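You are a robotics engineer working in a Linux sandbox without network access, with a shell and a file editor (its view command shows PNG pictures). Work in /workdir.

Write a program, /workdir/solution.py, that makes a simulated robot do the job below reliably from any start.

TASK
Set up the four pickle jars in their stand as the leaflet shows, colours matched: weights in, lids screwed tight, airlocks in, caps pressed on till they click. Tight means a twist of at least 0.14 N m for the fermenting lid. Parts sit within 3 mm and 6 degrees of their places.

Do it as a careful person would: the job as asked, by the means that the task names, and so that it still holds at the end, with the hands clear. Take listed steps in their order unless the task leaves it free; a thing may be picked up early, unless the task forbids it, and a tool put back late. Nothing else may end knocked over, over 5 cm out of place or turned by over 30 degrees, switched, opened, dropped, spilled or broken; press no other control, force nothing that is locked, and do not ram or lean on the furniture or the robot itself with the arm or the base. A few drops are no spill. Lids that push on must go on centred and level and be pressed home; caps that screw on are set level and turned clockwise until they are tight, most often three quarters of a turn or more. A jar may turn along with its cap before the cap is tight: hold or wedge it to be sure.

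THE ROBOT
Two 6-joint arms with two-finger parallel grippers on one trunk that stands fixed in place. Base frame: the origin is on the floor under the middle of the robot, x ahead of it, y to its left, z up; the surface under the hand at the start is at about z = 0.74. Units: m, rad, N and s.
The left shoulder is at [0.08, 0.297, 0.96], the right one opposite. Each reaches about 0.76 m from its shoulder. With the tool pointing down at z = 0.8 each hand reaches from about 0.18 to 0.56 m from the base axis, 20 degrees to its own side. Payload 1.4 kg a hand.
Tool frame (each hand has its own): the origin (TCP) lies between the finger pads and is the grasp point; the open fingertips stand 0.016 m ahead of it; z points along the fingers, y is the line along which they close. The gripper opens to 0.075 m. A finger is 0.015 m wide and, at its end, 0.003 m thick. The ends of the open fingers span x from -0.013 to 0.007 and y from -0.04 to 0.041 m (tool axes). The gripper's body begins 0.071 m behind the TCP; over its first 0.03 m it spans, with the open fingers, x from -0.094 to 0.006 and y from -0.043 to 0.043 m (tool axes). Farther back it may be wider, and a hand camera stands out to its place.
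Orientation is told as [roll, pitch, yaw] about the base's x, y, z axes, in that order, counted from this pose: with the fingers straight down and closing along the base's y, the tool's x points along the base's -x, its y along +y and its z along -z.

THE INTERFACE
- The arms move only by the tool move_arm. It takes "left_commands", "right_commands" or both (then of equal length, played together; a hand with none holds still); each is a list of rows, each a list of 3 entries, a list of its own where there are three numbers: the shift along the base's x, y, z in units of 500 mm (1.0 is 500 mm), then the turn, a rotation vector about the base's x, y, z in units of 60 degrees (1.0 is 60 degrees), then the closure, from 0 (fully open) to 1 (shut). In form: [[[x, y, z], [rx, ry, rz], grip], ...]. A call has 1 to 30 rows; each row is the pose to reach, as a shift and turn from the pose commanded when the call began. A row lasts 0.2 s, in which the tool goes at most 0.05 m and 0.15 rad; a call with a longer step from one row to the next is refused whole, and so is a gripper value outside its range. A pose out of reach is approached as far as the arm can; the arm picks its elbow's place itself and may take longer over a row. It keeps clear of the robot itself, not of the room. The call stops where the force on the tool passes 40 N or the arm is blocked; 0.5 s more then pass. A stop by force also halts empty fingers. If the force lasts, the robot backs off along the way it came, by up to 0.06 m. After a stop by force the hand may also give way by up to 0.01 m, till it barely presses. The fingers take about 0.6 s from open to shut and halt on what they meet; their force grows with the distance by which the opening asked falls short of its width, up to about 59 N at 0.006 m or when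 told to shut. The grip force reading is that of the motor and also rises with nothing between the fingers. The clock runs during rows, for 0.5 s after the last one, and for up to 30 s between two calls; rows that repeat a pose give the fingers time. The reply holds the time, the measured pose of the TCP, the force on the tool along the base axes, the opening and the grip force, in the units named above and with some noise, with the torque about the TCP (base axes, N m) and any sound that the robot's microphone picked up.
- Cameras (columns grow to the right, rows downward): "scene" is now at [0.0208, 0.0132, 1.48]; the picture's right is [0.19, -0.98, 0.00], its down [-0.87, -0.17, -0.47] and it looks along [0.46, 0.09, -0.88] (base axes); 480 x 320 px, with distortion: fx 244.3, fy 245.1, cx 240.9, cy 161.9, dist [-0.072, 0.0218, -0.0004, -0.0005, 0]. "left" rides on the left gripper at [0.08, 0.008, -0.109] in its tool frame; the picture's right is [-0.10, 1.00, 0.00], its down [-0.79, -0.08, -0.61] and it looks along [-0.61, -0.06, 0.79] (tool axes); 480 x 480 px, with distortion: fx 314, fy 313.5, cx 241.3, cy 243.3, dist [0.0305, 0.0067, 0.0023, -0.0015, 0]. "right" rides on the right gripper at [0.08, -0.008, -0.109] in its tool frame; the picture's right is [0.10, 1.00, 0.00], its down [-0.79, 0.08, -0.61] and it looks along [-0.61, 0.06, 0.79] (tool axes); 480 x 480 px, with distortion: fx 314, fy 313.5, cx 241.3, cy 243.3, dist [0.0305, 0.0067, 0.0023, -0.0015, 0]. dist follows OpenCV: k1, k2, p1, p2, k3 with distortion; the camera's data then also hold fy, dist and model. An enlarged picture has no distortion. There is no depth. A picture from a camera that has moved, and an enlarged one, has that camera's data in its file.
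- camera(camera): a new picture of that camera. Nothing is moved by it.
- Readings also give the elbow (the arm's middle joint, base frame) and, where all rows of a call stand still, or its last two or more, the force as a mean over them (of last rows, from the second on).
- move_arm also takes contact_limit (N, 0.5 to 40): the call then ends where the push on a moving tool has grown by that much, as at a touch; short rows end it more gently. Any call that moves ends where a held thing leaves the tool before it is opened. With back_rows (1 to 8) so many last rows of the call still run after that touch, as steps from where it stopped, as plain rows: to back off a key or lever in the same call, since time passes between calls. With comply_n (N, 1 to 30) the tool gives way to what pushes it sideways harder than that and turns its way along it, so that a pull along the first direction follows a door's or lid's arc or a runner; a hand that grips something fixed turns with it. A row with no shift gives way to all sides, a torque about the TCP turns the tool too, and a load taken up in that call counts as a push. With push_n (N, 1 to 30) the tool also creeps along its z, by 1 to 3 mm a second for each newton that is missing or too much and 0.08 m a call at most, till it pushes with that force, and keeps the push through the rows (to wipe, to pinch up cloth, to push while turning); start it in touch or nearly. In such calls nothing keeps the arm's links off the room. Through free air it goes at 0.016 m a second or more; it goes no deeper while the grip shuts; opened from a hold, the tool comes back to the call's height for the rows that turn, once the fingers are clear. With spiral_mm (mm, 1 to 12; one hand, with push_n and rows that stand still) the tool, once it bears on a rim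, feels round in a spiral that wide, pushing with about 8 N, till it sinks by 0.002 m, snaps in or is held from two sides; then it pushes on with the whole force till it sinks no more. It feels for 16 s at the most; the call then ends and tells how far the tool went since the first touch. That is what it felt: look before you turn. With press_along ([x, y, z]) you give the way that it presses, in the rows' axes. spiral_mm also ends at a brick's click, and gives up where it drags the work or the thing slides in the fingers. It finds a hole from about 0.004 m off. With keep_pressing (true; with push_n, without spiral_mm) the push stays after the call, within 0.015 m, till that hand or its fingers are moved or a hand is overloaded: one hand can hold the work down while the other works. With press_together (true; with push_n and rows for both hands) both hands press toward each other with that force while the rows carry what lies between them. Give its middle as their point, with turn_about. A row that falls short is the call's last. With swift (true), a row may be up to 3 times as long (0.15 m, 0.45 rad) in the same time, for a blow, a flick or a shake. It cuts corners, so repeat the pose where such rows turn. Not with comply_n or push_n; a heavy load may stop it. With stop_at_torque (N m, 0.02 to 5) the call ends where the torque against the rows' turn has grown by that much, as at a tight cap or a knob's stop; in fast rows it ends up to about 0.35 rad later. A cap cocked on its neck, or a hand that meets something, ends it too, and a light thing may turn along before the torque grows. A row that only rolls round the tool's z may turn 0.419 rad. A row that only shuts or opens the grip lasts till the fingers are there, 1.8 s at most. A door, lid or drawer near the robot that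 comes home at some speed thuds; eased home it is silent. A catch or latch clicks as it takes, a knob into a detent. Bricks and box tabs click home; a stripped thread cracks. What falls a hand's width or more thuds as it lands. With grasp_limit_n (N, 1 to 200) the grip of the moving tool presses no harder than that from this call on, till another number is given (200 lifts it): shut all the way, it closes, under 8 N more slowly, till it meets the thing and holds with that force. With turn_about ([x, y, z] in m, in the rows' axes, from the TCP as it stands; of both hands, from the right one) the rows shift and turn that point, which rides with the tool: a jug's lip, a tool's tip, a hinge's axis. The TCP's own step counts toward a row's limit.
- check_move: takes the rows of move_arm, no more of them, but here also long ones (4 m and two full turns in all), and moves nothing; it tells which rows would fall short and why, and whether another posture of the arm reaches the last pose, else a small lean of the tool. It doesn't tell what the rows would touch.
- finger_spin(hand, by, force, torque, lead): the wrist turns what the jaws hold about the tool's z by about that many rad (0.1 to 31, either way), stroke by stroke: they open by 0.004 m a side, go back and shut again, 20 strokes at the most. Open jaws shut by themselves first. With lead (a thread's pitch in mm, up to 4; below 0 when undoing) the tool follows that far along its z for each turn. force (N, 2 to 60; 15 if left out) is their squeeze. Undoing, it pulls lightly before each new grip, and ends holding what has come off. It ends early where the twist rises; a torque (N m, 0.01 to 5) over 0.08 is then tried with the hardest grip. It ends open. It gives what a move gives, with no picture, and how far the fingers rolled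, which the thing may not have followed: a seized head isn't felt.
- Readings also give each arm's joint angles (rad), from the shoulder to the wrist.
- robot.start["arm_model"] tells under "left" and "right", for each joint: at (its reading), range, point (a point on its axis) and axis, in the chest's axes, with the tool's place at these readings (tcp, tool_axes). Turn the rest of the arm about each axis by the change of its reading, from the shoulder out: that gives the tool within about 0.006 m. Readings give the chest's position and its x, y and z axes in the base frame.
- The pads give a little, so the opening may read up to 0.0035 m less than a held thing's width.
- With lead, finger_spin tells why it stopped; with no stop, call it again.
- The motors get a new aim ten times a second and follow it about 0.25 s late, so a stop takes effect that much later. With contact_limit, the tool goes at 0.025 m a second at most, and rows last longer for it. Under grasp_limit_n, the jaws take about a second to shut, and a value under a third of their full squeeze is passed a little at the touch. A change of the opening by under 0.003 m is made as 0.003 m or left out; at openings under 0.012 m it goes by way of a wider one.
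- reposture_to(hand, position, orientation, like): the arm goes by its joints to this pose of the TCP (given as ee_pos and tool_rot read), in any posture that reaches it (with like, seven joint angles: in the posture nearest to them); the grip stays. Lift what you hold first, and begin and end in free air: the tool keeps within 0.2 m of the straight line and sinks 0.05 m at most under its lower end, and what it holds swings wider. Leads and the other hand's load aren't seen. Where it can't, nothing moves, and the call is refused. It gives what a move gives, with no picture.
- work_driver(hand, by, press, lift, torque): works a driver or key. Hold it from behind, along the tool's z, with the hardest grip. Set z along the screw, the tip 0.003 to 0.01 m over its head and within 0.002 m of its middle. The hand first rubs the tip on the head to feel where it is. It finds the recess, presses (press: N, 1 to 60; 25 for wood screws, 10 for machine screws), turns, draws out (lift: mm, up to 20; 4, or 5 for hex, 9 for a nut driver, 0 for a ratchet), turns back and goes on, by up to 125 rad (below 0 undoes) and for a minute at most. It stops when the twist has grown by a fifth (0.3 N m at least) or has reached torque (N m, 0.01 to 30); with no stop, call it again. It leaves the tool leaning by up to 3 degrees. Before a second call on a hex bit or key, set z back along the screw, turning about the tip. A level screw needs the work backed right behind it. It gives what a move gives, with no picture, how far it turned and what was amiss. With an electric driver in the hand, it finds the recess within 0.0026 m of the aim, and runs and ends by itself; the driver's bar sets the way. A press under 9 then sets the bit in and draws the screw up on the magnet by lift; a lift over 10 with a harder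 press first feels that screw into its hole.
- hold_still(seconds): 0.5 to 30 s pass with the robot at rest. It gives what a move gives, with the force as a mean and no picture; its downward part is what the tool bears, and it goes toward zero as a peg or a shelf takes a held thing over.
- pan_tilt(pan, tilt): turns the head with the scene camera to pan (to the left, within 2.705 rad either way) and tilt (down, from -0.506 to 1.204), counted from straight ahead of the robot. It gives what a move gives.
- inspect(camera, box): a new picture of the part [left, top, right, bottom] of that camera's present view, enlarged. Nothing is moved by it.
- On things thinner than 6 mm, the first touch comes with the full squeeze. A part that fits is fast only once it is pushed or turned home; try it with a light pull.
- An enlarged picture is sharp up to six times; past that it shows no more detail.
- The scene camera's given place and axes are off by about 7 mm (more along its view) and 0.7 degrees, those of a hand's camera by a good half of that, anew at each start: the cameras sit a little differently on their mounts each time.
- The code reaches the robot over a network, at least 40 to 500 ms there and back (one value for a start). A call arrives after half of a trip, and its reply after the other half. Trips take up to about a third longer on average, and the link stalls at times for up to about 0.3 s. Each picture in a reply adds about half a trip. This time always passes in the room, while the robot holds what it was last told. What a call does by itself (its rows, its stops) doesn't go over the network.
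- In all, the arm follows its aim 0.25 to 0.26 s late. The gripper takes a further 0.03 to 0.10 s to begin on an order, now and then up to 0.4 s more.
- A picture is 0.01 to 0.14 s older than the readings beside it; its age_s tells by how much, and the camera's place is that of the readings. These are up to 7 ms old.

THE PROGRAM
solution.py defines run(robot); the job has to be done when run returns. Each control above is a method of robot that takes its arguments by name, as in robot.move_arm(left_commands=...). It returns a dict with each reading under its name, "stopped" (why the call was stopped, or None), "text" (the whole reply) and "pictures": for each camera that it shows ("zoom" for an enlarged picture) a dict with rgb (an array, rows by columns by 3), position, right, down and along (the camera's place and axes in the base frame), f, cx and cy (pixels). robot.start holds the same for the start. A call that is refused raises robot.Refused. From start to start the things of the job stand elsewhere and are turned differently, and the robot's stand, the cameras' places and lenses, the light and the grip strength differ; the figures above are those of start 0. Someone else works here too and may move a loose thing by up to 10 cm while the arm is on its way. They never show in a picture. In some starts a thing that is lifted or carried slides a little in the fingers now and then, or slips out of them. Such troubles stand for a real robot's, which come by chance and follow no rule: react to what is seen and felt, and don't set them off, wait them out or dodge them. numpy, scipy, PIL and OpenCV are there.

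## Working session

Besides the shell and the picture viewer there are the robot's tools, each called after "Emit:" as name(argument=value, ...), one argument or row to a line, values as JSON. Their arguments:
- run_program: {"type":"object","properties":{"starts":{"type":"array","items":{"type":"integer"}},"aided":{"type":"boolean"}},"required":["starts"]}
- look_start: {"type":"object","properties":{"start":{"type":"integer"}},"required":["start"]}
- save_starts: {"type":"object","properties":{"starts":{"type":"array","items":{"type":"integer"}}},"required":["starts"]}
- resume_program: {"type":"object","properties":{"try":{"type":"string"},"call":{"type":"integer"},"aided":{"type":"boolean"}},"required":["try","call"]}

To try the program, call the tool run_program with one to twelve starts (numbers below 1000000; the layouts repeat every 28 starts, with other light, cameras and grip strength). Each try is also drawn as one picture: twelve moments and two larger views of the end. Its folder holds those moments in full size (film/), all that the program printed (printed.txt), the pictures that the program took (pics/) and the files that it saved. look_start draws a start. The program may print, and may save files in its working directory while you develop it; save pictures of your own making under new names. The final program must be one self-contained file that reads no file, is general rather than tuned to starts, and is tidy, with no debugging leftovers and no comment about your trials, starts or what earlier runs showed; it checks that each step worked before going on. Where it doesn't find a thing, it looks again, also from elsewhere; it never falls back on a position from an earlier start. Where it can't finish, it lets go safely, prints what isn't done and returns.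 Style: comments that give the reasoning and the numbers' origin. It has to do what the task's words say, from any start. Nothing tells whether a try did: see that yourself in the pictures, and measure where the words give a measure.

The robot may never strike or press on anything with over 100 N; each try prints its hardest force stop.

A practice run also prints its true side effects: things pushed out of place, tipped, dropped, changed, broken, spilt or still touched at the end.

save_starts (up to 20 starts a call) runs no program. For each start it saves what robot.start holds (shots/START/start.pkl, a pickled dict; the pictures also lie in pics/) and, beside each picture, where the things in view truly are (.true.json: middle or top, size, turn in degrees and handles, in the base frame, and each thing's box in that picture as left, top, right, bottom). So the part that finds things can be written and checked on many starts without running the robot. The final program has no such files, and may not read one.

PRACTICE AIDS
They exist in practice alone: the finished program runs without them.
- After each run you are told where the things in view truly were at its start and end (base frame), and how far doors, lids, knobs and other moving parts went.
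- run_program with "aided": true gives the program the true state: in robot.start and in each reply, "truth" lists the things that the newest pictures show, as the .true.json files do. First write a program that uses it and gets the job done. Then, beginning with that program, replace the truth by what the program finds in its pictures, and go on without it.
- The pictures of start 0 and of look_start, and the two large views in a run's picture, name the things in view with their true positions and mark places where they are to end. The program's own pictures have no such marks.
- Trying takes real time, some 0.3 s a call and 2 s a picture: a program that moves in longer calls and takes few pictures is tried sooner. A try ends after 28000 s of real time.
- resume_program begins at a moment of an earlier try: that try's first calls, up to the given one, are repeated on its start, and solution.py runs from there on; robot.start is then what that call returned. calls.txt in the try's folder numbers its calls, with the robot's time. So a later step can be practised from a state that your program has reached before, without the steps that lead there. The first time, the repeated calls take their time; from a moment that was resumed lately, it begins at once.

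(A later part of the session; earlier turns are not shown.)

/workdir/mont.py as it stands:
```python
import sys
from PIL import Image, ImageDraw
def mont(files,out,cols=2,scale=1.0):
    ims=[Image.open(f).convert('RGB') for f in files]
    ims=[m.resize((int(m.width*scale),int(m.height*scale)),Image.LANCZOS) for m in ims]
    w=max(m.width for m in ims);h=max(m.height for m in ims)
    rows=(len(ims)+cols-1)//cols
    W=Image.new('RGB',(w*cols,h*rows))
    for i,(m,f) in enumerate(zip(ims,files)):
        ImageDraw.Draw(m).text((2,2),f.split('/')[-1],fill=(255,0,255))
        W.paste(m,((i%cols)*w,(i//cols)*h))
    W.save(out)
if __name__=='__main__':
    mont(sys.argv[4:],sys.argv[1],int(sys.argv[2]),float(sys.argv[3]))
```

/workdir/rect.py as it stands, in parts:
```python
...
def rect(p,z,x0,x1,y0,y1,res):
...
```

Emit:
run_program(
  starts=[0,9,23],
  aided=true,
)

```text
start 0: the program ran to its end; ended at 106 s after 90 calls; force stops 0; side effects: none; picture: runs/007_start0/film.png
truly, at the start (base frame, m): pickle stand middle [0.457, 0.097, 0.753], turned -93.0 degrees; fermenting cabbage jar middle [0.578, 0.101, 0.787], turned 97.0 degrees; pickling weight middle [0.427, 0.581, 0.751], turned -12.0 degrees; airlock middle [0.634, 0.442, 0.777], turned -34.0 degrees; fermenting radish jar middle [0.466, 0.429, 0.787], turned 147.0 degrees; pickling weight middle [0.3, 0.497, 0.751], turned -15.0 degrees; airlock middle [0.293, 0.286, 0.777], turned 55.0 degrees; fermenting carrot jar middle [0.37, -0.168, 0.787], turned -26.0 degrees; pickling weight middle [0.471, 0.353, 0.751], turned 93.0 degrees; airlock middle [0.608, 0.209, 0.777], turned -47.0 degrees; fermenting beetroot jar middle [0.622, 0.617, 0.787], turned 7.0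 degrees; pickling weight middle [0.304, 0.39, 0.751], turned 87.0 degrees; airlock middle [0.484, 0.505, 0.777], turned 123.0 degrees; fermenting lid middle [0.324, 0.081, 0.753], turned -102.0 degrees; airlock cap middle [0.254, -0.192, 0.746], turned -57.0 degrees; fermenting lid middle [0.589, -0.058, 0.753], turned 152.0 degrees
truly, at the end (base frame, m): pickle stand middle [0.457, 0.097, 0.753], turned -93.0 degrees; fermenting cabbage jar middle [0.578, 0.101, 0.787], turned 97.0 degrees; pickling weight middle [0.427, 0.581, 0.751], turned -12.0 degrees; airlock middle [0.634, 0.442, 0.777], turned -34.0 degrees; fermenting radish jar middle [0.466, 0.429, 0.787], turned 147.0 degrees; pickling weight middle [0.3, 0.497, 0.751], turned -15.0 degrees; airlock middle [0.293, 0.286, 0.777], turned 55.0 degrees; fermenting carrot jar middle [0.37, -0.168, 0.787], turned -26.0 degrees; pickling weight middle [0.471, 0.353, 0.751], turned 93.0 degrees; airlock middle [0.608, 0.209, 0.777], turned -47.0 degrees; fermenting beetroot jar middle [0.622, 0.617, 0.787], turned 7.0 degrees; pickling weight middle [0.304, 0.39, 0.751], turned 87.0 degrees; airlock middle [0.484, 0.505, 0.777], turned 123.0 degrees; fermenting lid middle [0.324, 0.081, 0.753], turned -102.0 degrees; airlock cap middle [0.254, -0.192, 0.746], turned -57.0 degrees; fermenting lid middle [0.589, -0.058, 0.753], turned 152.0 degrees
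1 right go [ 0.24 -0.42  1.  ] err mm [-2.6  0.8  0.6] deg [-0.4  0.3 -0. ] F [-1.8, 1.7, -1.6] [-0.03, 0.02, -0.02] w 0.075 None []
2 left go [0.19 0.56 1.  ] err mm [-1.4 -1.4  0.7] deg [ 0.   0.3 -0.1] F [-0.8, -2.5, -0.4] [0.02, 0.02, 0.0] w 0.075 None []
54 right go [ 0.3291 -0.2583  0.9378] err mm [-0.7 -0.3 -4.9] deg [-0.1  0.8 -0.1] F [0.2, -0.5, -0.7] [0.02, -0.04, 0.02] w 0.075 None []
55 right go [ 0.24 -0.42  1.  ] err mm [ 2.  -2.   1.6] deg [-0.4 -0.1 -0.8] F [-1.4, 2.1, -2.3] [-0.07, -0.02, -0.04] w 0.075 None []
89 left go [0.4131 0.1981 0.9209] err mm [-1.7  0.6 -3.6] deg [0. 0. 0.] F [-0.4, -0.6, -1.4] [0.0, -0.06, 0.04] w 0.075 None []
90 left go [0.19 0.56 1.  ] err mm [ 5.1 -3.4  2.8] deg [ 0.5 -0.6 -0.4] F [0.1, 1.0, 0.2] [-0.03, -0.05, -0.02] w 0.075 None []

start 9: the program ran to its end; ended at 106 s after 90 calls; force stops 0; side effects: none; picture: runs/007_start9/film.png
truly, at the start (base frame, m): pickle stand middle [0.542, -0.094, 0.753], turned 89.0 degrees; fermenting cabbage jar middle [0.561, -0.398, 0.787], turned 147.0 degrees; pickling weight middle [0.419, 0.422, 0.751], turned -83.0 degrees; airlock middle [0.719, 0.19, 0.777], turned 156.0 degrees; fermenting radish jar middle [0.256, -0.031, 0.787], turned -107.0 degrees; pickling weight middle [0.338, 0.255, 0.751], turned -90.0 degrees; airlock middle [0.426, 0.226, 0.777], turned 114.0 degrees; fermenting carrot jar middle [0.665, -0.541, 0.787], turned 174.0 degrees; pickling weight middle [0.258, 0.125, 0.751], turned -111.0 degrees; airlock middle [0.661, 0.343, 0.777], turned 37.0 degrees; fermenting beetroot jar middle [0.259, 0.236, 0.787], turned 175.0 degrees; pickling weight middle [0.353, 0.344, 0.751], turned -100.0 degrees; airlock middle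 [0.314, 0.043, 0.777], turned -7.0 degrees; fermenting lid middle [0.415, -0.032, 0.753], turned -145.0 degrees; airlock cap middle [0.35, -0.139, 0.746], turned -137.0 degrees; fermenting lid middle [0.384, -0.527, 0.753], turned -57.0 degrees
truly, at the end (base frame, m): pickle stand middle [0.542, -0.094, 0.753], turned 89.0 degrees; fermenting cabbage jar middle [0.561, -0.398, 0.787], turned 147.0 degrees; pickling weight middle [0.419, 0.422, 0.751], turned -83.0 degrees; airlock middle [0.719, 0.19, 0.777], turned 156.0 degrees; fermenting radish jar middle [0.256, -0.031, 0.787], turned -107.0 degrees; pickling weight middle [0.338, 0.255, 0.751], turned -90.0 degrees; airlock middle [0.426, 0.226, 0.777], turned 114.0 degrees; fermenting carrot jar middle [0.665, -0.541, 0.787], turned 174.0 degrees; pickling weight middle [0.258, 0.125, 0.751], turned -111.0 degrees; airlock middle [0.661, 0.343, 0.777], turned 37.0 degrees; fermenting beetroot jar middle [0.259, 0.236, 0.787], turned 175.0 degrees; pickling weight middle [0.353, 0.344, 0.751], turned -100.0 degrees; airlock middle [0.314, 0.043, 0.777], turned -7.0 degrees; fermenting lid middle [0.415, -0.032, 0.753], turned -145.0 degrees; airlock cap middle [0.35, -0.139, 0.746], turned -137.0 degrees; fermenting lid middle [0.384, -0.527, 0.753], turned -57.0 degrees
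1 right go [ 0.24 -0.42  1.  ] err mm [ 0.  -0.4 -1.3] deg [-0.   0.6 -0.2] F [2.3, -1.0, 1.5] [0.01, 0.05, -0.05] w 0.0749 None []
2 left go [0.19 0.56 1.  ] err mm [-0.7 -1.1 -1.3] deg [ 0.5  0.2 -0.5] F [-1.4, -1.8, -1.3] [0.02, 0.02, -0.03] w 0.0749 None []
54 right go [ 0.3586 -0.1412  0.9272] err mm [-2.7 -2.1 -2.5] deg [-0.2  0.5 -0.1] F [-2.7, -0.4, -1.5] [0.03, -0.02, 0.03] w 0.0749 None []
55 right go [ 0.24 -0.42  1.  ] err mm [-0.2  0.7  8.1] deg [-0.8 -0.5  0.8] F [-1.4, 1.0, -1.7] [-0.01, 0.0, 0.03] w 0.0749 None []
89 left go [0.4206 0.4092 0.9222] err mm [-1.   0.8 -5.7] deg [-0.1  0.8  0. ] F [-2.9, -0.6, -1.1] [0.0, -0.04, 0.03] w 0.0749 None []
90 left go [0.19 0.56 1.  ] err mm [ 3.7 -2.3 -3. ] deg [-0.3  1.1 -0.9] F [-0.2, 0.7, -1.8] [0.09, 0.03, -0.02] w 0.0749 None []

start 23: the program ran to its end; ended at 132 s after 89 calls; force stops 0; side effects: none; picture: runs/007_start23/film.png
truly, at the start (base frame, m): pickle stand middle [0.52, -0.01, 0.753], turned -90.0 degrees; fermenting cabbage jar middle [0.635, 0.004, 0.787], turned 66.0 degrees; pickling weight middle [0.306, 0.049, 0.751], turned -61.0 degrees; airlock middle [0.58, 0.218, 0.755], turned -51.0 degrees; fermenting radish jar middle [0.418, 0.301, 0.787], turned 161.0 degrees; pickling weight middle [0.717, 0.382, 0.751], turned -42.0 degrees; airlock middle [0.44, 0.38, 0.777], turned -49.0 degrees; pickling weight middle [0.54, 0.462, 0.751], turned -78.0 degrees; airlock middle [0.64, 0.145, 0.777], turned 148.0 degrees; fermenting beetroot jar middle [0.513, 0.27, 0.787], turned -55.0 degrees; pickling weight middle [0.416, 0.149, 0.751], turned 125.0 degrees; airlock middle [0.341, 0.193, 0.777], turned -167.0 degrees; fermenting lid middle [0.403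, 0.045, 0.753], turned -135.0 degrees; airlock cap middle [0.624, -0.21, 0.746], turned -27.0 degrees; fermenting lid middle [0.384, -0.194, 0.753], turned 145.0 degrees; airlock cap middle [0.566, -0.376, 0.746], turned -68.0 degrees
truly, at the end (base frame, m): pickle stand middle [0.52, -0.01, 0.753], turned -90.0 degrees; fermenting cabbage jar middle [0.635, 0.004, 0.787], turned 66.0 degrees; pickling weight middle [0.306, 0.049, 0.751], turned -61.0 degrees; airlock middle [0.58, 0.218, 0.755], turned -51.0 degrees; fermenting radish jar middle [0.418, 0.301, 0.787], turned 161.0 degrees; pickling weight middle [0.717, 0.382, 0.751], turned -42.0 degrees; airlock middle [0.44, 0.38, 0.777], turned -49.0 degrees; fermenting carrot jar middle [0.369, -0.534, 0.787], turned 59.0 degrees; pickling weight middle [0.54, 0.462, 0.751], turned -78.0 degrees; airlock middle [0.64, 0.145, 0.777], turned 148.0 degrees; fermenting beetroot jar middle [0.525, 0.35, 0.787], turned -56.0 degrees; pickling weight middle [0.416, 0.149, 0.751], turned 125.0 degrees; airlock middle [0.341, 0.193, 0.777], turned -167.0 degrees; fermenting lid middle [0.403, 0.045, 0.753], turned -135.0 degrees; airlock cap middle [0.624, -0.21, 0.746], turned -27.0 degrees; fermenting lid middle [0.384, -0.194, 0.753], turned 145.0 degrees
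1 right go [ 0.24 -0.42  1.  ] err mm [-1.4 -2.4 -0.7] deg [-0.5  0.1 -0.1] F [-0.4, 1.7, -0.5] [-0.03, 0.01, -0.04] w 0.0751 None []
2 left go [0.19 0.56 1.  ] err mm [-2.9 -1.5 -2.6] deg [0.2 0.4 0.1] F [0.0, -2.6, -1.9] [0.04, 0.01, 0.06] w 0.0751 None []
53 right go [ 0.4967 -0.1831  0.937 ] err mm [-0.8  0.5  0.1] deg [ 0. -0.  0.] F [-5.4, -1.0, -0.8] [-0.01, -0.02, -0.03] w 0.0751 None []
54 right go [ 0.24 -0.42  1.  ] err mm [ 5.5  2.6 -9.4] deg [-0.6  0.8 -0.7] F [3.2, 0.0, 0.9] [-0.03, 0.01, -0.04] w 0.0751 None []
88 left go [0.3905 0.2873 0.9366] err mm [-4.7 -0.5 -5.6] deg [-0.   0.3 -0. ] F [-0.6, 0.9, -1.5] [-0.01, -0.06, -0.01] w 0.0751 None []
89 left go [0.19 0.56 1.  ] err mm [ 1.6 -5.5  5. ] deg [ 0.8 -0.4  0.1] F [-1.4, -4.1, -2.2] [0.04, -0.05, -0.02] w 0.0751 None []
```

```bash
cd /workdir; ls runs; ls $(ls -d runs/*|tail -1) | tr '\n' ' '
```

```text
002_start1
004_start0
006_start0
007_start0
007_start23
007_start9
calls.txt film film.png log.pkl p004.png p005.png p006.png p007.png p008.png p009.png p010.png p011.png p012.png p013.png p014.png p015.png p016.png p017.png p018.png p019.png p020.png p022.png p023.png p025.png p027.png p029.png p031.png p033.png p035.png p037.png p039.png p041.png p043.png p045.png p047.png p049.png p051.png p053.png p057.png p058.png p060.png p062.png p064.png p066.png p068.png p070.png p072.png p074.png p076.png p078.png p080.png p082.png p084.png p086.png p088.png pics printed.txt solution.py 
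```

```bash
cd /workdir; cat > ov.py <<'E'
import pickle,numpy as np,cv2,json
from devlib import *
def load(run):
    L=pickle.load(open(f'runs/{run}/log.pkl','rb')); out={}; last=None
    for i,(n,k,r) in enumerate(L):
        if 'left_ee_pos' in r: last=r
        if n in('camera','inspect'):
            p=dict(list(r['pictures'].values())[0]); p['cam']=k['camera']; p['rgb']=cv2.imread(f'runs/{run}/p{i:03d}.png')[...,::-1].copy(); p['read']=last; p['truth']=r.get('truth'); p['kind']=n
            out[i]=p
    return L,out
def proj(p,X):
    d=np.asarray(X)-p['position']; z=d@p['along']
    return np.stack([p['cx']+p['f']*(d@p['right'])/z,p['cy']+p['f']*(d@p['down'])/z],-1)
def circ(c,r,z,n=90):
    a=np.linspace(0,2*np.pi,n); return np.stack([c[0]+r*np.cos(a),c[1]+r*np.sin(a),np.full(n,0.74+z)],-1)
E
python3 - <<'E'
from ov import *
L,P=load('007_start0')
for i in (22,23): print({k:v for k,v in P[i].items() if k in('f','cx','cy','fy','dist','position','along')})
ims=[]
for i in range(11,21):
    im=P[i]['rgb']; print(i,P[i]['f'])
    ims.append(cv2.resize(im[60:260,140:340] if i>12 else cv2.resize(im,(200,200)),(400,400),interpolation=cv2.INTER_CUBIC))
cv2.imwrite('tmp/a.png',np.vstack([np.hstack(ims[2:6]),np.hstack(ims[6:])])[...,::-1])
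E
```

```text
{'position': array([ 0.4106, -0.066 ,  0.9506]), 'along': array([ 0.0202,  0.9032, -0.4287]), 'f': 319.5, 'cx': 240.4, 'cy': 244.2}
{'position': array([ 0.4106, -0.066 ,  0.9506]), 'along': array([ 0.0202,  0.9032, -0.4287]), 'f': 314.0, 'cx': 241.3, 'cy': 243.3, 'fy': 313.5, 'dist': array([ 0.0305,  0.0067,  0.0023, -0.0015,  0.    ])}
11 1458.3
12 1441.4
13 1442.2
14 1338.2
15 1395.7
16 1384.4
17 1438.4
18 1348.8
19 1446.0
20 1408.6
```

View /workdir/tmp/a.png

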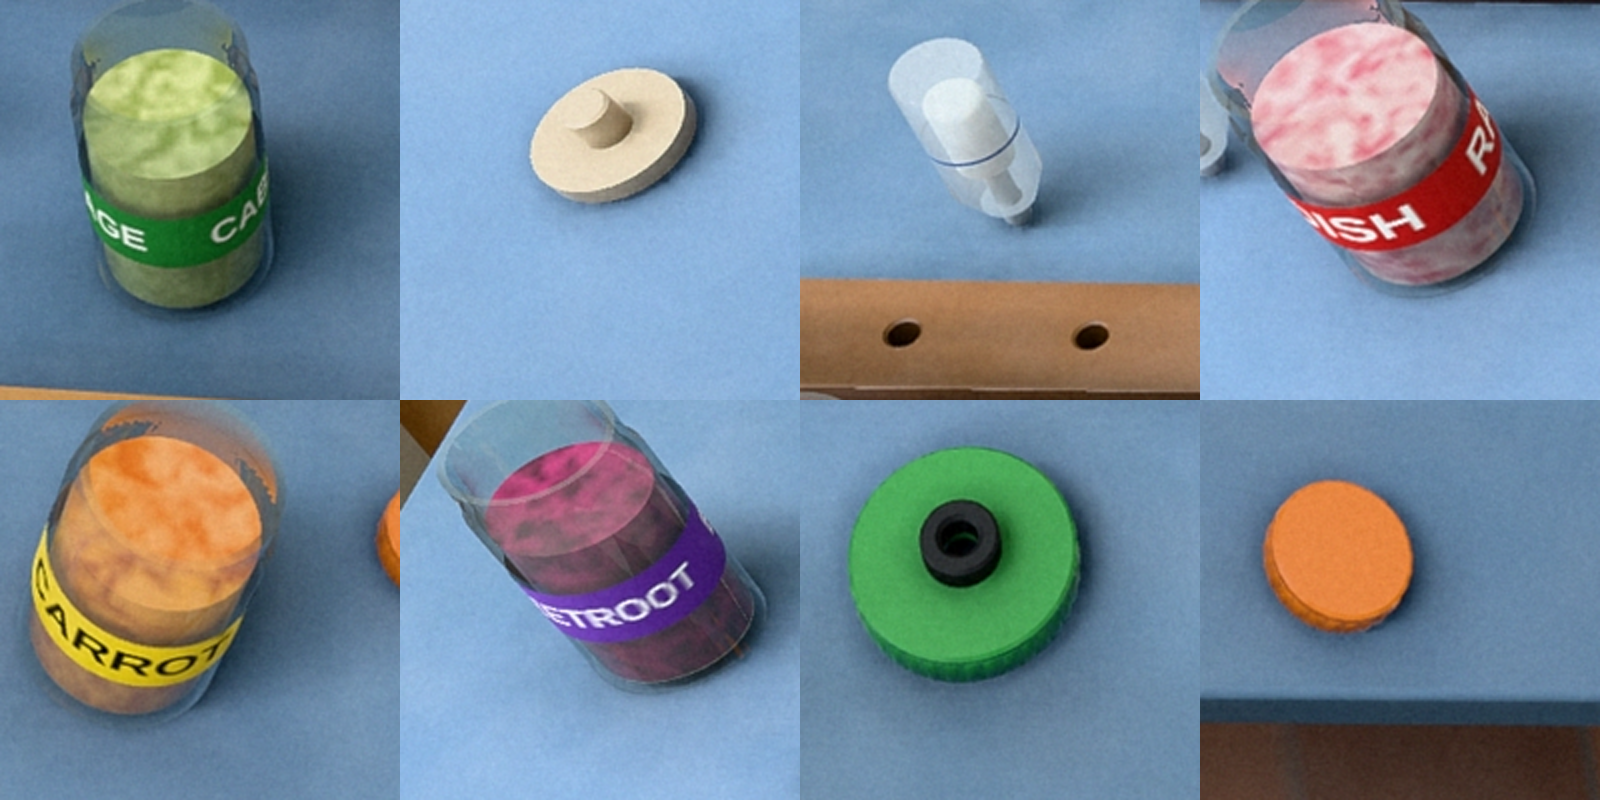

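```bash
cd /workdir; python3 - <<'E'
from ov import *
from rect import rect
L,P=load('007_start23')
a=rect(P[11],0.767,0.45,0.60,-0.23,-0.0,0.0003); b=rect(P[12],0.767,0.45,0.60,-0.0,0.23,0.0003)
L,P0=load('007_start9')
c=cv2.resize(P0[11]['rgb'],(767,511),interpolation=cv2.INTER_CUBIC)
d=cv2.resize([p for i,p in P.items() if p['cam']=='scene'][-3]['rgb'],(767,511),interpolation=cv2.INTER_CUBIC)
for i,p in P.items():
    if p['cam']=='scene' and i>10 and i==16: d=cv2.resize(p['rgb'],(767,511),interpolation=cv2.INTER_CUBIC)
top=np.hstack([b,a]); bot=np.hstack([c,d]); w=min(top.shape[1],bot.shape[1])
cv2.imwrite('tmp/a.png',np.vstack([top[:,:w],bot[:,:w]])[...,::-1]); print(top.shape)
# mean silhouettes of the open gripper
for h in ('left','right'):
    ims=[pickle.load(open(f'shots/{s}/start.pkl','rb'))['pictures'][h]['rgb'] for s in range(28)]
    cv2.imwrite(f'tmp/mean_{h}.png',np.clip(np.mean(ims,0)*1.5,0,255)[...,::-1])
E
python3 mont.py tmp/b.png 2 1.5 tmp/mean_left.png tmp/mean_right.png
```

```text
(500, 1534, 3)[ WARN:0@1.163] global loadsave.cpp:1063 imwrite_ Unsupported depth image for selected encoder is fallbacked to CV_8U.
```

View /workdir/tmp/a.png

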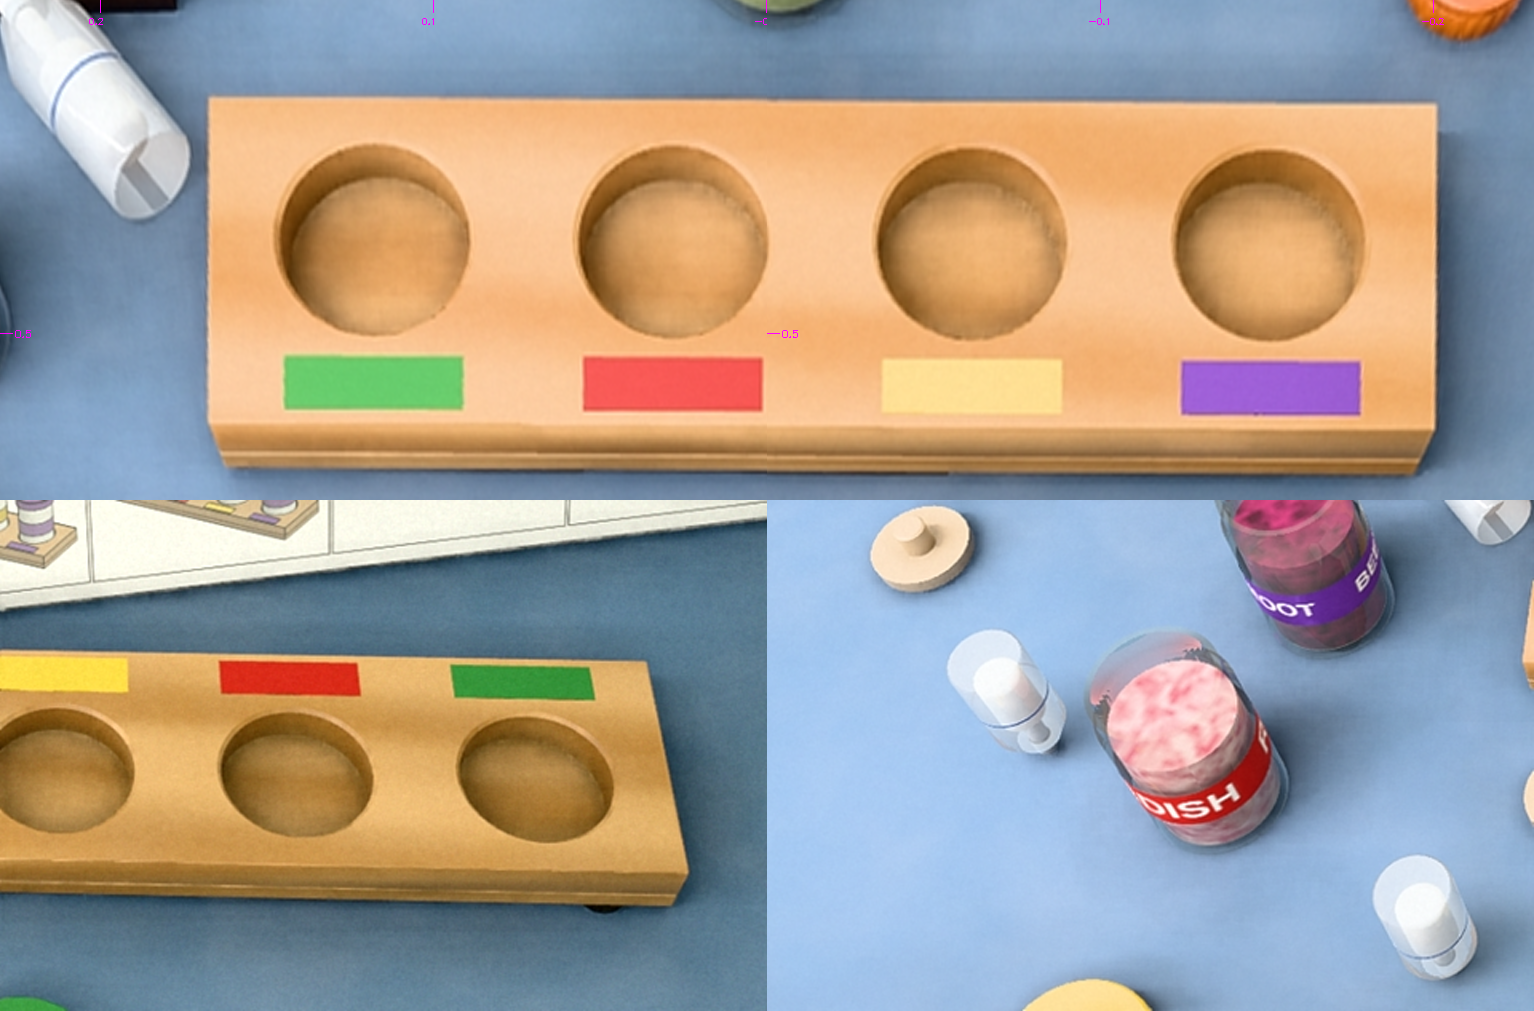

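View /workdir/tmp/b.png

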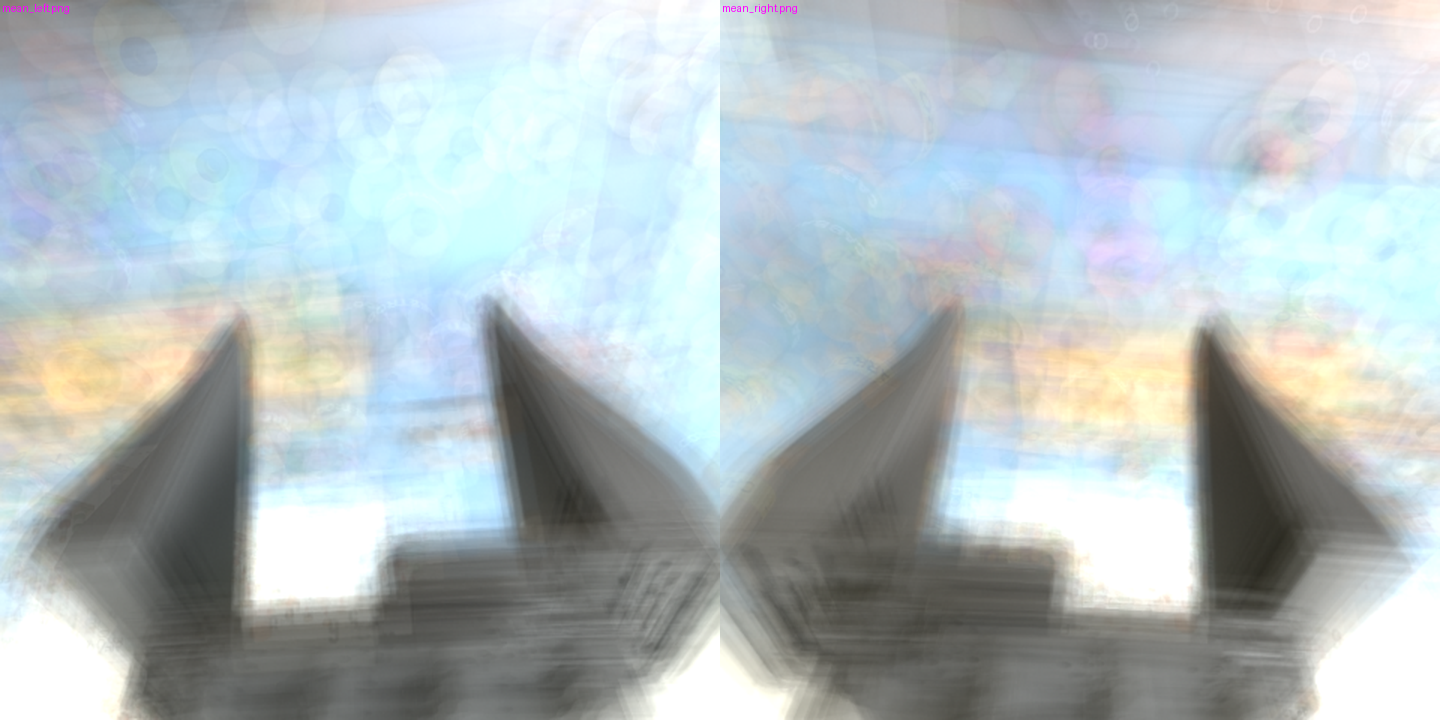

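```bash
mkdir -p /workdir/src; cd /workdir; cat > src/a_base.py <<'E'
import itertools

import cv2
import numpy as np
from scipy.spatial.transform import Rotation

TABLE_Z = 0.74
UP = np.array([0.0, 0.0, 1.0])
EYE = np.eye(3)
DEG = np.pi / 180
COLOURS = ("green", "red", "yellow", "purple")  # the stand's labels, in their order
TOOL_DOWN = np.diag([-1.0, 1.0, -1.0])  # the tool's axes at roll = pitch = yaw = 0


def rot(vector):
    return Rotation.from_rotvec(vector).as_matrix()


def rotvec(matrix):
    return Rotation.from_matrix(matrix).as_rotvec()


def norm(vector):
    return float(np.linalg.norm(vector))


def unit(vectors):
    return vectors / (np.linalg.norm(vectors, axis=-1, keepdims=True) + 1e-12)


def skew(v):
    return np.array([[0, -v[2], v[1]], [v[2], 0, -v[0]], [-v[1], v[0], 0.0]])


def swing(a, b):
    """The smallest turn (a rotation vector) that takes direction a to direction b."""
    axis = np.cross(a, b)
    return unit(axis) * np.arctan2(norm(axis), a @ b)


class Pose:
    """A rigid frame: origin p and axes R (in columns)."""

    def __init__(self, p=(0, 0, 0), R=EYE):
        self.p, self.R = np.array(p, float), np.array(R, float)

    def __matmul__(self, other):
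        return Pose(self.p + self.R @ other.p, self.R @ other.R)

    def __call__(self, points):
        return np.asarray(points) @ self.R.T + self.p

    @property
    def z(self):
        return self.R[:, 2]

    def inv(self):
        return Pose(-self.R.T @ self.p, self.R.T)

    def moved(self, shift, turn=None):
        """Shifted, and turned about its own origin; both in the outer frame's axes."""
        return Pose(self.p + shift, self.R if turn is None else rot(turn) @ self.R)

    def nudged(self, twist):
        return self.moved(twist[:3], twist[3:])

    def twist_to(self, other):
        return np.r_[other.p - self.p, rotvec(other.R @ self.R.T)]

    def turned_about(self, point, turn):
        R = rot(turn)
        return Pose(point + R @ (self.p - point), R @ self.R)
E
cat > src/b_shapes.py <<'E'


# ------------------------------------------------------------------------------------------------
# What the things look like. Sizes are measured in enlarged pictures; a thing's frame has its
# origin in the middle of its foot and z along its axis.
# ------------------------------------------------------------------------------------------------

PAINT = {"green": (55, 170, 75), "red": (215, 40, 40), "yellow": (245, 215, 70),
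         "purple": (120, 50, 190), "orange": (245, 140, 55), "table": (100, 140, 185),
         "wood": (230, 175, 110), "clay": (228, 208, 178), "black": (38, 38, 42),
         "white": (235, 238, 240), "ring": (45, 85, 150)}
PICKLE = {"green": (175, 195, 120), "red": (235, 170, 175), "yellow": (240, 150, 70),
          "purple": (140, 45, 100)}
SHADE = 0.68  # walls look about this much darker than tops

HEIGHT = {"jar": 0.095, "weight": 0.023, "lid": 0.026, "airlock": 0.074, "cap": 0.013}
RADIUS = {"jar": 0.028, "weight": 0.0215, "lid": 0.030, "airlock": 0.015, "cap": 0.018}

STAND_LOW, STAND_HIGH = np.array([-0.185, -0.0555, 0.003]), np.array([0.185, 0.0425, 0.0265])
POCKET_X = dict(zip(COLOURS, (-0.135, -0.045, 0.045, 0.135)))
POCKET_R = 0.0292
LABEL_Y, LABEL_HALF = -0.043, (0.027, 0.008)

GEO = dict(
    jar=[[0.0245, 0.0245, 0.005, 0.068], [0.028, 0.028, 0.025, 0.047]],
    weight=[[0.0215, 0.0215, 0.0, 0.008], [0.007, 0.007, 0.008, 0.023]],
    lid=[[0.030, 0.030, 0.0, 0.016], [0.010, 0.010, 0.016, 0.026]],
    cap=[[0.018, 0.018, 0.0, 0.013]],
    airlock=[[0.0045, 0.0045, 0.0, 0.032], [0.0095, 0.0095, 0.032, 0.060], [0.015, 0.015, 0.0445, 0.0455],
             [0.009, 0.015, 0.012, 0.023], [0.015, 0.015, 0.023, 0.074]])


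def solids(kind, colour):
    """A round thing as cone frusta: (lower radius, upper radius, lower z, upper z, wall colour,
    end colour or None for a sleeve, how much it hides)."""
    def dark(c):
        return np.array(c) * SHADE
    g = GEO[kind]
    if kind == "jar":  # the glass hardly shows; the pickles and the band do
        return [(*g[0], dark(PICKLE[colour]), PICKLE[colour], 1), (*g[1], np.array(PAINT[colour]) * 0.8, None, 1)]
    if kind == "weight":
        return [(*s, dark(PAINT["clay"]), PAINT["clay"], 1) for s in g]
    if kind == "lid":
        return [(*g[0], dark(PAINT[colour]), PAINT[colour], 1), (*g[1], dark(PAINT["black"]), PAINT["black"], 1)]
    if kind == "cap":
        return [(*g[0], dark(PAINT["orange"]), PAINT["orange"], 1)]
    w = np.array(PAINT["white"])
    return [(*g[0], 0.7 * w, 0.7 * w, 1), (*g[1], 0.85 * w, w, 1), (*g[2], PAINT["ring"], None, 1),
            (*g[3], 0.9 * w, None, 0.35), (*g[4], 0.9 * w, w, 0.35)]


def outline(kind, colour, eye, spacing):
    """Points, tangents (own frame) along all that may show as an edge from eye."""
    points, tangents, tags = [], [], []

    def line(a, b, tag):
        a, b = np.array(a, float), np.array(b, float)
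        n = max(1, round(norm(b - a) / spacing))
        points.append(a + (np.arange(n)[:, None] + 0.5) / n * (b - a))
        tangents.append(np.tile(unit(b - a), (n, 1)))
        tags.append(np.tile(tag, (n, 1)))

    def ring(x, r, z, tag):
        n = max(8, round(2 * np.pi * r / spacing))
        c, s = np.cos(np.arange(n) * 2 * np.pi / n), np.sin(np.arange(n) * 2 * np.pi / n)
        points.append(np.c_[x + r * c, r * s, np.full(n, z)])
        tangents.append(np.c_[-s, c, np.zeros(n)])
        tags.append(np.tile(tag, (n, 1)))

    def rectangle(x0, y0, x1, y1, z, tag):
        corners = [(x0, y0, z), (x1, y0, z), (x1, y1, z), (x0, y1, z)]
        for i in range(4):
            line(corners[i - 1], corners[i], (tag, i))

    if kind == "stand":
        top = STAND_HIGH[2]
        rectangle(*STAND_LOW[:2], *STAND_HIGH[:2], top, 0)
        for x in POCKET_X.values():
            rectangle(x - LABEL_HALF[0], LABEL_Y - LABEL_HALF[1], x + LABEL_HALF[0], LABEL_Y + LABEL_HALF[1], top, 1)
            ring(x, POCKET_R, top, (2, 0))
    else:
        for i, (r0, r1, z0, z1, *_) in enumerate(solids(kind, colour)):
            ring(0, r0, z0, (i, 0))
            ring(0, r1, z1, (i, 1))
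            # A wall's silhouette lies where the plane through the eye touches it.
            reach = (r0 + (r1 - r0) * (eye[2] - z0) / (z1 - z0)) / (norm(eye[:2]) + 1e-9)
            if abs(reach) < 1 and z1 - z0 > 0.003:
                for a in np.arctan2(eye[1], eye[0]) + np.array([-1, 1]) * np.arccos(reach):
                    line((r0 * np.cos(a), r0 * np.sin(a), z0), (r1 * np.cos(a), r1 * np.sin(a), z1), (i, 2))
    return np.vstack(points), np.vstack(tangents), np.vstack(tags)


def hit_frustum(o, d, r0, r1, z0, z1, closed):
    """Distances at which the rays o + t d first meet a frustum, and whether at an end."""
    k = (r1 - r0) / (z1 - z0)
    rho = r0 + k * (o[2] - z0)
    a = d[:, 0] ** 2 + d[:, 1] ** 2 - (k * d[:, 2]) ** 2
    b = o[0] * d[:, 0] + o[1] * d[:, 1] - k * d[:, 2] * rho
    disc = b * b - a * (o[0] ** 2 + o[1] ** 2 - rho ** 2)
    t = (-b - np.sqrt(np.abs(disc))) / (a + 1e-15)
    z = o[2] + t * d[:, 2]
    t = np.where((disc > 0) & (t > 0) & (z >= z0) & (z <= z1), t, np.inf)
    at_end = np.zeros(len(d), bool)
    if closed and not z0 < o[2] < z1:
        r, z = (r1, z1) if o[2] > z1 else (r0, z0)
        te = (z - o[2]) / (d[:, 2] + 1e-15)
        at_end = (te > 0) & ((o[0] + te * d[:, 0]) ** 2 + (o[1] + te * d[:, 1]) ** 2 < r * r)
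        t = np.where(at_end, te, t)
    return t, at_end


def hit_box(o, d, low, high):
    t0, t1 = (low - o) / (d + 1e-15), (high - o) / (d + 1e-15)
    enter, leave = np.minimum(t0, t1).max(1), np.maximum(t0, t1).min(1)
    return np.where((enter < leave) & (enter > 0), enter, np.inf)


def stand_colours(points):
    colours = np.tile(np.array(PAINT["wood"], float), (len(points), 1))
    on_top = points[:, 2] > STAND_HIGH[2] - 1e-6
    for colour, x in POCKET_X.items():
        label = (np.abs(points[:, 0] - x) < LABEL_HALF[0]) & (np.abs(points[:, 1] - LABEL_Y) < LABEL_HALF[1])
        colours[label & on_top] = PAINT[colour]
        colours[np.hypot(points[:, 0] - x, points[:, 1]) < POCKET_R] *= 0.8
    colours[~on_top] *= SHADE
    return colours


def cast(eye, rays, scene):
    """Distance and colour of what each ray meets. scene: a list of (kind, colour, pose)."""
    depth = np.full(len(rays), np.inf)
    seen = np.tile(np.array(PAINT["table"], float), (len(rays), 1))
    veils = []
    for kind, colour, pose in scene:
        o, d = (eye - pose.p) @ pose.R, rays @ pose.R
        if kind == "stand":
            t = hit_box(o, d, STAND_LOW, STAND_HIGH)
            near = t < depth
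            depth[near], seen[near] = t[near], stand_colours(o + t[near, None] * d[near])
            continue
        middle = UP * HEIGHT[kind] / 2 - o
        if (middle @ middle - (d @ middle) ** 2).min() > RADIUS[kind] ** 2 + HEIGHT[kind] ** 2 / 4:
            continue
        for r0, r1, z0, z1, wall, end, hides in solids(kind, colour):
            t, at_end = hit_frustum(o, d, r0, r1, z0, z1, end is not None)
            paint = np.where(at_end[:, None], wall if end is None else end, wall)
            if hides < 1:
                veils.append((t, paint, hides))
            else:
                near = t < depth
                depth[near], seen[near] = t[near], paint[near]
    for t, paint, hides in veils:
        near = t < depth - 2e-4
        seen[near] += hides * (paint[near] - seen[near])
    return depth, seen
E
cat > src/c_vision.py <<'E'


# ------------------------------------------------------------------------------------------------
# Fitting those shapes to the edges in a picture.
# ------------------------------------------------------------------------------------------------

# Brightness, red - green and yellow - blue. Brightness counts less, since shadows change it.
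OPPONENT = np.array([[0.3, 0.3, 0.3], [0.7, -0.7, 0.0], [0.4, 0.4, -0.8]], np.float32)


class Picture:
    """An enlarged (hence undistorted) picture. pose: the camera, with x right, y down, z ahead."""

    def __init__(self, data):
        self.rgb = np.ascontiguousarray(data["rgb"][..., :3])
        self.f, self.centre = data["f"], np.array([data["cx"], data["cy"]])
        axes = np.c_[data["right"], data["down"], data["along"]]
        self.told = self.pose = Pose(data["position"], Rotation.from_matrix(axes).as_matrix())
        self.size = np.array(self.rgb.shape[1::-1])
        self.hidden = np.zeros(self.rgb.shape[:2], np.uint8)  # where the robot is in the way
        self.blurred = {}

    def project(self, points):
        local = (np.asarray(points) - self.pose.p) @ self.pose.R
        return self.centre + self.f * local[..., :2] / np.maximum(local[..., 2:], 1e-3)

    def rays(self, pixels):
        flat = (np.asarray(pixels, float) - self.centre) / self.f
        return unit(np.concatenate([flat, np.ones_like(flat[..., :1])], -1) @ self.pose.R.T)

    def on_plane(self, pixels, z):
        rays = self.rays(pixels)
        return self.pose.p + rays * ((z - self.pose.p[2]) / np.minimum(rays[..., 2:], -1e-3))

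    def shows(self, pixels, margin=3):
        inside = ((pixels > margin) & (pixels < self.size - 1 - margin)).all(-1)
        at = np.clip(pixels, 0, self.size - 1).astype(int)
        return inside & (self.hidden[at[..., 1], at[..., 0]] == 0)

    def hide(self, points):
        """Mark the convex hull of these points as hidden."""
        points = points[(points - self.pose.p) @ self.pose.z > 0.015]
        if len(points) > 2:
            hull = cv2.convexHull(np.clip(self.project(points), -9000, 9000).astype(np.int32))
            cv2.fillConvexPoly(self.hidden, hull, 1)

    def sample(self, pixels, blur):
        if blur not in self.blurred:
            self.blurred[blur] = cv2.GaussianBlur(self.rgb.astype(np.float32) @ OPPONENT.T, (0, 0), blur)
        return cv2.remap(self.blurred[blur], pixels.astype(np.float32), None, cv2.INTER_LINEAR,
                         borderMode=cv2.BORDER_REPLICATE)


class Edges:
    """The edges of one thing that a picture should show, each with its expected change of colour."""

    def __init__(self, picture, kind, colour, pose, others, count=70):
        self.picture = picture
        eye = picture.pose.p
        distance = norm(pose.p - eye)
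        spacing = 0.005 if kind == "stand" else 2 * np.pi * RADIUS[kind] / count
        spacing = max(spacing, 2.0 * distance / picture.f)
        points, tangents, tags = outline(kind, colour, pose.inv()(eye), spacing)
        world = pose(points)
        pixels = picture.project(world)
        along = picture.project(world + 1e-3 * tangents @ pose.R.T) - pixels
        normals = unit(along)[:, ::-1] * [1, -1]
        # Rays just either side of each point tell whether it is an edge, and of which colours.
        scene = [(kind, colour, pose)] + others
        step = normals * 1e-4 * picture.f / distance
        depth, seen = cast(eye, picture.rays(np.vstack([pixels + step, pixels - step])), scene)
        n = len(points)
        change = (seen[:n] - seen[n:]) @ OPPONENT.T
        size = np.linalg.norm(change, axis=1)
        free = np.maximum(depth[:n], depth[n:]) > np.linalg.norm(world - eye, axis=1) - 0.0015
        edge = free & (size > 12) & ((world - eye) @ picture.pose.z > 0.03)
        keep = edge & picture.shows(pixels)
        self.in_view = keep.sum() / max(edge.sum(), 1)
        self.points, self.tangents, self.tags = points[keep], tangents[keep], tags[keep]
        self.change, self.size = unit(change[keep]), size[keep]
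        self.normals, self.pixels = normals[keep], pixels[keep]

    def __len__(self):
        return len(self.points)

    def strength(self, difference):
        """How well differences of colour (edges by places by 3) agree with the expected ones."""
        part = np.einsum("ijk,ik->ij", difference, self.change)
        cosine = part / (np.linalg.norm(difference, axis=2) + 1e-6)
        return np.maximum(part, 0) * np.clip((cosine - 0.3) / 0.5, 0, 1)

    def search(self, radius):
        """The shift (pixels, within radius) at which the picture suits these edges best; its score."""
        stride = int(np.clip(round(radius / 10), 1, 3))
        steps = np.arange(-int(radius / stride), int(radius / stride) + 1) * stride
        shifts = np.stack(np.meshgrid(steps, steps), -1).reshape(-1, 2)
        shifts = shifts[np.hypot(*shifts.T) <= radius]
        at = self.pixels[:, None] + shifts
        across = self.normals[:, None] * (0.8 + stride)
        blur = 0.4 + 0.5 * stride
        strength = self.strength(self.picture.sample(at + across, blur) - self.picture.sample(at - across, blur))
        weight = np.sqrt(self.size)
        score = weight @ np.minimum(strength / (0.4 * self.size[:, None]), 1) / weight.sum()
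        best = np.argmax(score)
        return shifts[best].astype(float), float(score[best])

    def measure(self, pose, span):
        """For each edge: its offset along its normal (pixels), a weight, and the change of that
        offset with a twist of the thing."""
        picture = self.picture
        world = pose(self.points)
        pixels = picture.project(world)
        offsets = np.arange(-span - 1.5, span + 1.6, 0.5)
        at = pixels[:, None] + offsets[:, None] * self.normals[:, None]
        profile = picture.sample(at, 0.8)
        strength = self.strength(profile[:, 4:] - profile[:, :-4])
        offsets = offsets[2:-2]
        middle = strength[:, 1:-1]
        peaks = np.where((middle >= strength[:, :-2]) & (middle > strength[:, 2:]), middle, 0)
        best = np.argmax(peaks * np.exp(-0.5 * (offsets[1:-1] / span) ** 2), 1)
        row = np.arange(len(self))
        a, b, c = (strength[row, best + i] for i in range(3))
        offset = offsets[best + 1] + 0.25 * (a - c) / np.minimum(a - 2 * b + c, -1e-6)
        peak = peaks[row, best]
        weight = np.clip((peak - 0.04 * self.size - 1.5) / 15, 0, 1) * picture.shows(pixels)
        local = (world - picture.pose.p) @ picture.pose.R
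        slope = np.c_[self.normals, -(self.normals * local[:, :2]).sum(1) / local[:, 2]]
        slope = slope * (picture.f / local[:, 2:]) @ picture.pose.R.T
        return np.where(weight > 0, offset, 0), weight, np.c_[slope, np.cross(world - pose.p, slope)]


class Fit:
    """A thing's pose as a picture shows it. prior: the covariance of a twist from the guess."""

    def __init__(self, picture, kind, colour, guess, others, prior, radius):
        self.pose, self.score, self.support, self.count = guess, 0.0, 0.0, 0
        self.information, self.pull = np.zeros((6, 6)), np.zeros(6)
        edges = Edges(picture, kind, colour, guess, others)
        self.in_view = edges.in_view
        if len(edges) < 12:
            return
        firmness = np.linalg.inv(prior + 1e-12 * np.eye(6))
        shift, self.score = edges.search(radius)
        slopes = edges.measure(guess, 1)[2]
        self.step(guess, firmness, edges.normals @ shift, np.full(len(edges), 0.2), slopes)
        coarse = max(3.0, 0.002 * picture.f / norm(guess.p - picture.pose.p))
        for i, span in enumerate((1.5 * coarse, coarse, coarse, 2.5, 2.0, 2.0)):
            if i in (0, 3):
                edges = Edges(picture, kind, colour, self.pose, others)
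                if len(edges) < 12:
                    return
            offset, weight, slopes = edges.measure(self.pose, span)
            robust = weight / (1 + (offset / (0.4 * span)) ** 2)
            self.step(guess, firmness, offset, robust, slopes)
        self.edges, self.offset, self.weight = edges, offset, weight
        self.count, self.in_view = len(edges), edges.in_view
        self.score = edges.search(1.5)[1]
        self.support = float(np.mean((weight > 0.15) & (np.abs(offset) < 1.2)))

    def step(self, guess, firmness, offset, weight, slopes):
        self.information = slopes.T @ (slopes * weight[:, None])
        pull = slopes.T @ (offset * weight)
        twist = np.linalg.solve(self.information + firmness, pull - firmness @ guess.twist_to(self.pose))
        self.pose = self.pose.nudged(twist)
        self.pull = pull - self.information @ twist
E
cat > dv.py <<'E'
import pickle,sys,json,time
import numpy as np
np.set_printoptions(precision=4,suppress=True,linewidth=200)
for f in ['a_base','b_shapes','c_vision']: exec(compile(open(f'/workdir/src/{f}.py').read(),f,'exec'))
import ov
JC={'cabbage':'green','radish':'red','carrot':'yellow','beetroot':'purple'}
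def kind_of(t):
    n=t['name']
    if 'stand' in n: return 'stand',None
    if 'jar' in n: return 'jar',JC[n.split()[1]]
    if 'weight' in n: return 'weight',None
    if 'cap' in n: return 'cap',None
    if 'lid' in n: return 'lid',None
    return 'airlock',None
def truth_scene(T):
    out=[]
    for t in T:
        k,c=kind_of(t)
        if t['tilt']: continue
        if k=='stand':
            R=rot(UP*t['yaw']*DEG); out.append((k,c,Pose(np.r_[t['centre'][:2],0.74]+R@[0,0.0065,0],R)))
        else: out.append((k,c,Pose(np.r_[t['centre'][:2],0.74])))
    return out
def draw(pic,fits,scale=2,im=None):
    if im is None: im=cv2.resize(pic.rgb,None,fx=scale,fy=scale,interpolation=cv2.INTER_CUBIC)
    for f in fits:
        if not f.count: continue
        px=pic.project(f.pose(f.edges.points))
        for p,w,o in zip(px,f.weight,f.offset):
            c=(0,255,0) if w>0.15 and abs(o)<1.2 else ((255,0,255) if w>0.15 else (255,0,0))
            cv2.circle(im,tuple(np.round(((p+0.5)*scale-0.5)*16).astype(int)),16,c,-1,cv2.LINE_AA,4)
    return im
E
cat > t1.py <<'E'
from dv import *
import glob
d='runs/006_start0/pics/'
T=json.load(open('shots/0/pics/000_scene.true.json'))['things']
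S=truth_scene(T)
jobs=[('008','airlock',None,(0.293,0.286)),('015','lid','green',(0.324,0.081)),('022','weight',None,(0.304,0.39)),('029','jar','red',(0.466,0.429)),('036','airlock',None,(0.484,0.505)),('043','jar','red',(0.466,0.429)),('049','stand',None,None),('057','jar','green',(0.578,0.101)),('063','airlock',None,(0.608,0.209))]
def pic(n):
    j=json.load(open(d+n+'_zoom.json')); j['rgb']=cv2.imread(d+n+'_zoom.png')[...,::-1]; return Picture(j)
if __name__=='__main__':
  ims=[]
  for n,k,c,xy in jobs:
    p=pic(n); g=S[0][2] if k=='stand' else Pose([*xy,0.74])
    t=time.time()
    pr=np.diag([0.01]*3+[0.05]*3)**2
    f=Fit(p,k,c,g,[],pr,90); f=Fit(p,k,c,f.pose,[],pr,12)
    print(n,k,round(f.score,2),round(f.support,2),f.count,g.twist_to(f.pose)*[1e3,1e3,1e3,57,57,57],round(time.time()-t,2))
    ims.append(draw(p,[f],1.2))
  cv2.imwrite('tmp/a.png',np.vstack([np.hstack(ims[i:i+3]) for i in (0,3,6)])[...,::-1])
E
python3 t1.py
```

```text
008 airlock 0.69 0.73 381 [ 3.535  -8.7154 -3.4171 -2.9743 -3.1752 -0.0591] 0.15
015 lid 0.81 0.63 142 [ -7.9536 -12.0285  -1.5018  -4.1307   0.0133  -0.0754] 0.05
022 weight 0.79 0.78 144 [ 3.0432  0.003  -2.4757 -1.2226 -5.1759  0.9769] 0.04
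029 jar 0.6 0.62 186 [ 7.0777 -2.1497  4.9263 -1.3217 -5.1588  0.0334] 0.05
036 airlock 0.68 0.63 409 [ 7.7304  3.1059  3.5312 -0.5013 -1.4654 -0.0774] 0.14
043 jar 0.59 0.41 205 [ 4.1426  0.4865 12.5292  0.4693  2.1972 -0.0041] 0.06
049 stand 0.9 0.64 148 [-3.092  -7.9275  4.3719 -3.1133 -1.9995 -1.437 ] 0.05
057 jar 0.38 0.32 205 [-3.4299 -8.7602 13.9754  0.6668  2.1516  1.5453] 0.06
063 airlock 0.55 0.57 408 [ 1.7231 -4.7547  8.4213 -0.9325 -1.5541  0.2247] 0.11
```

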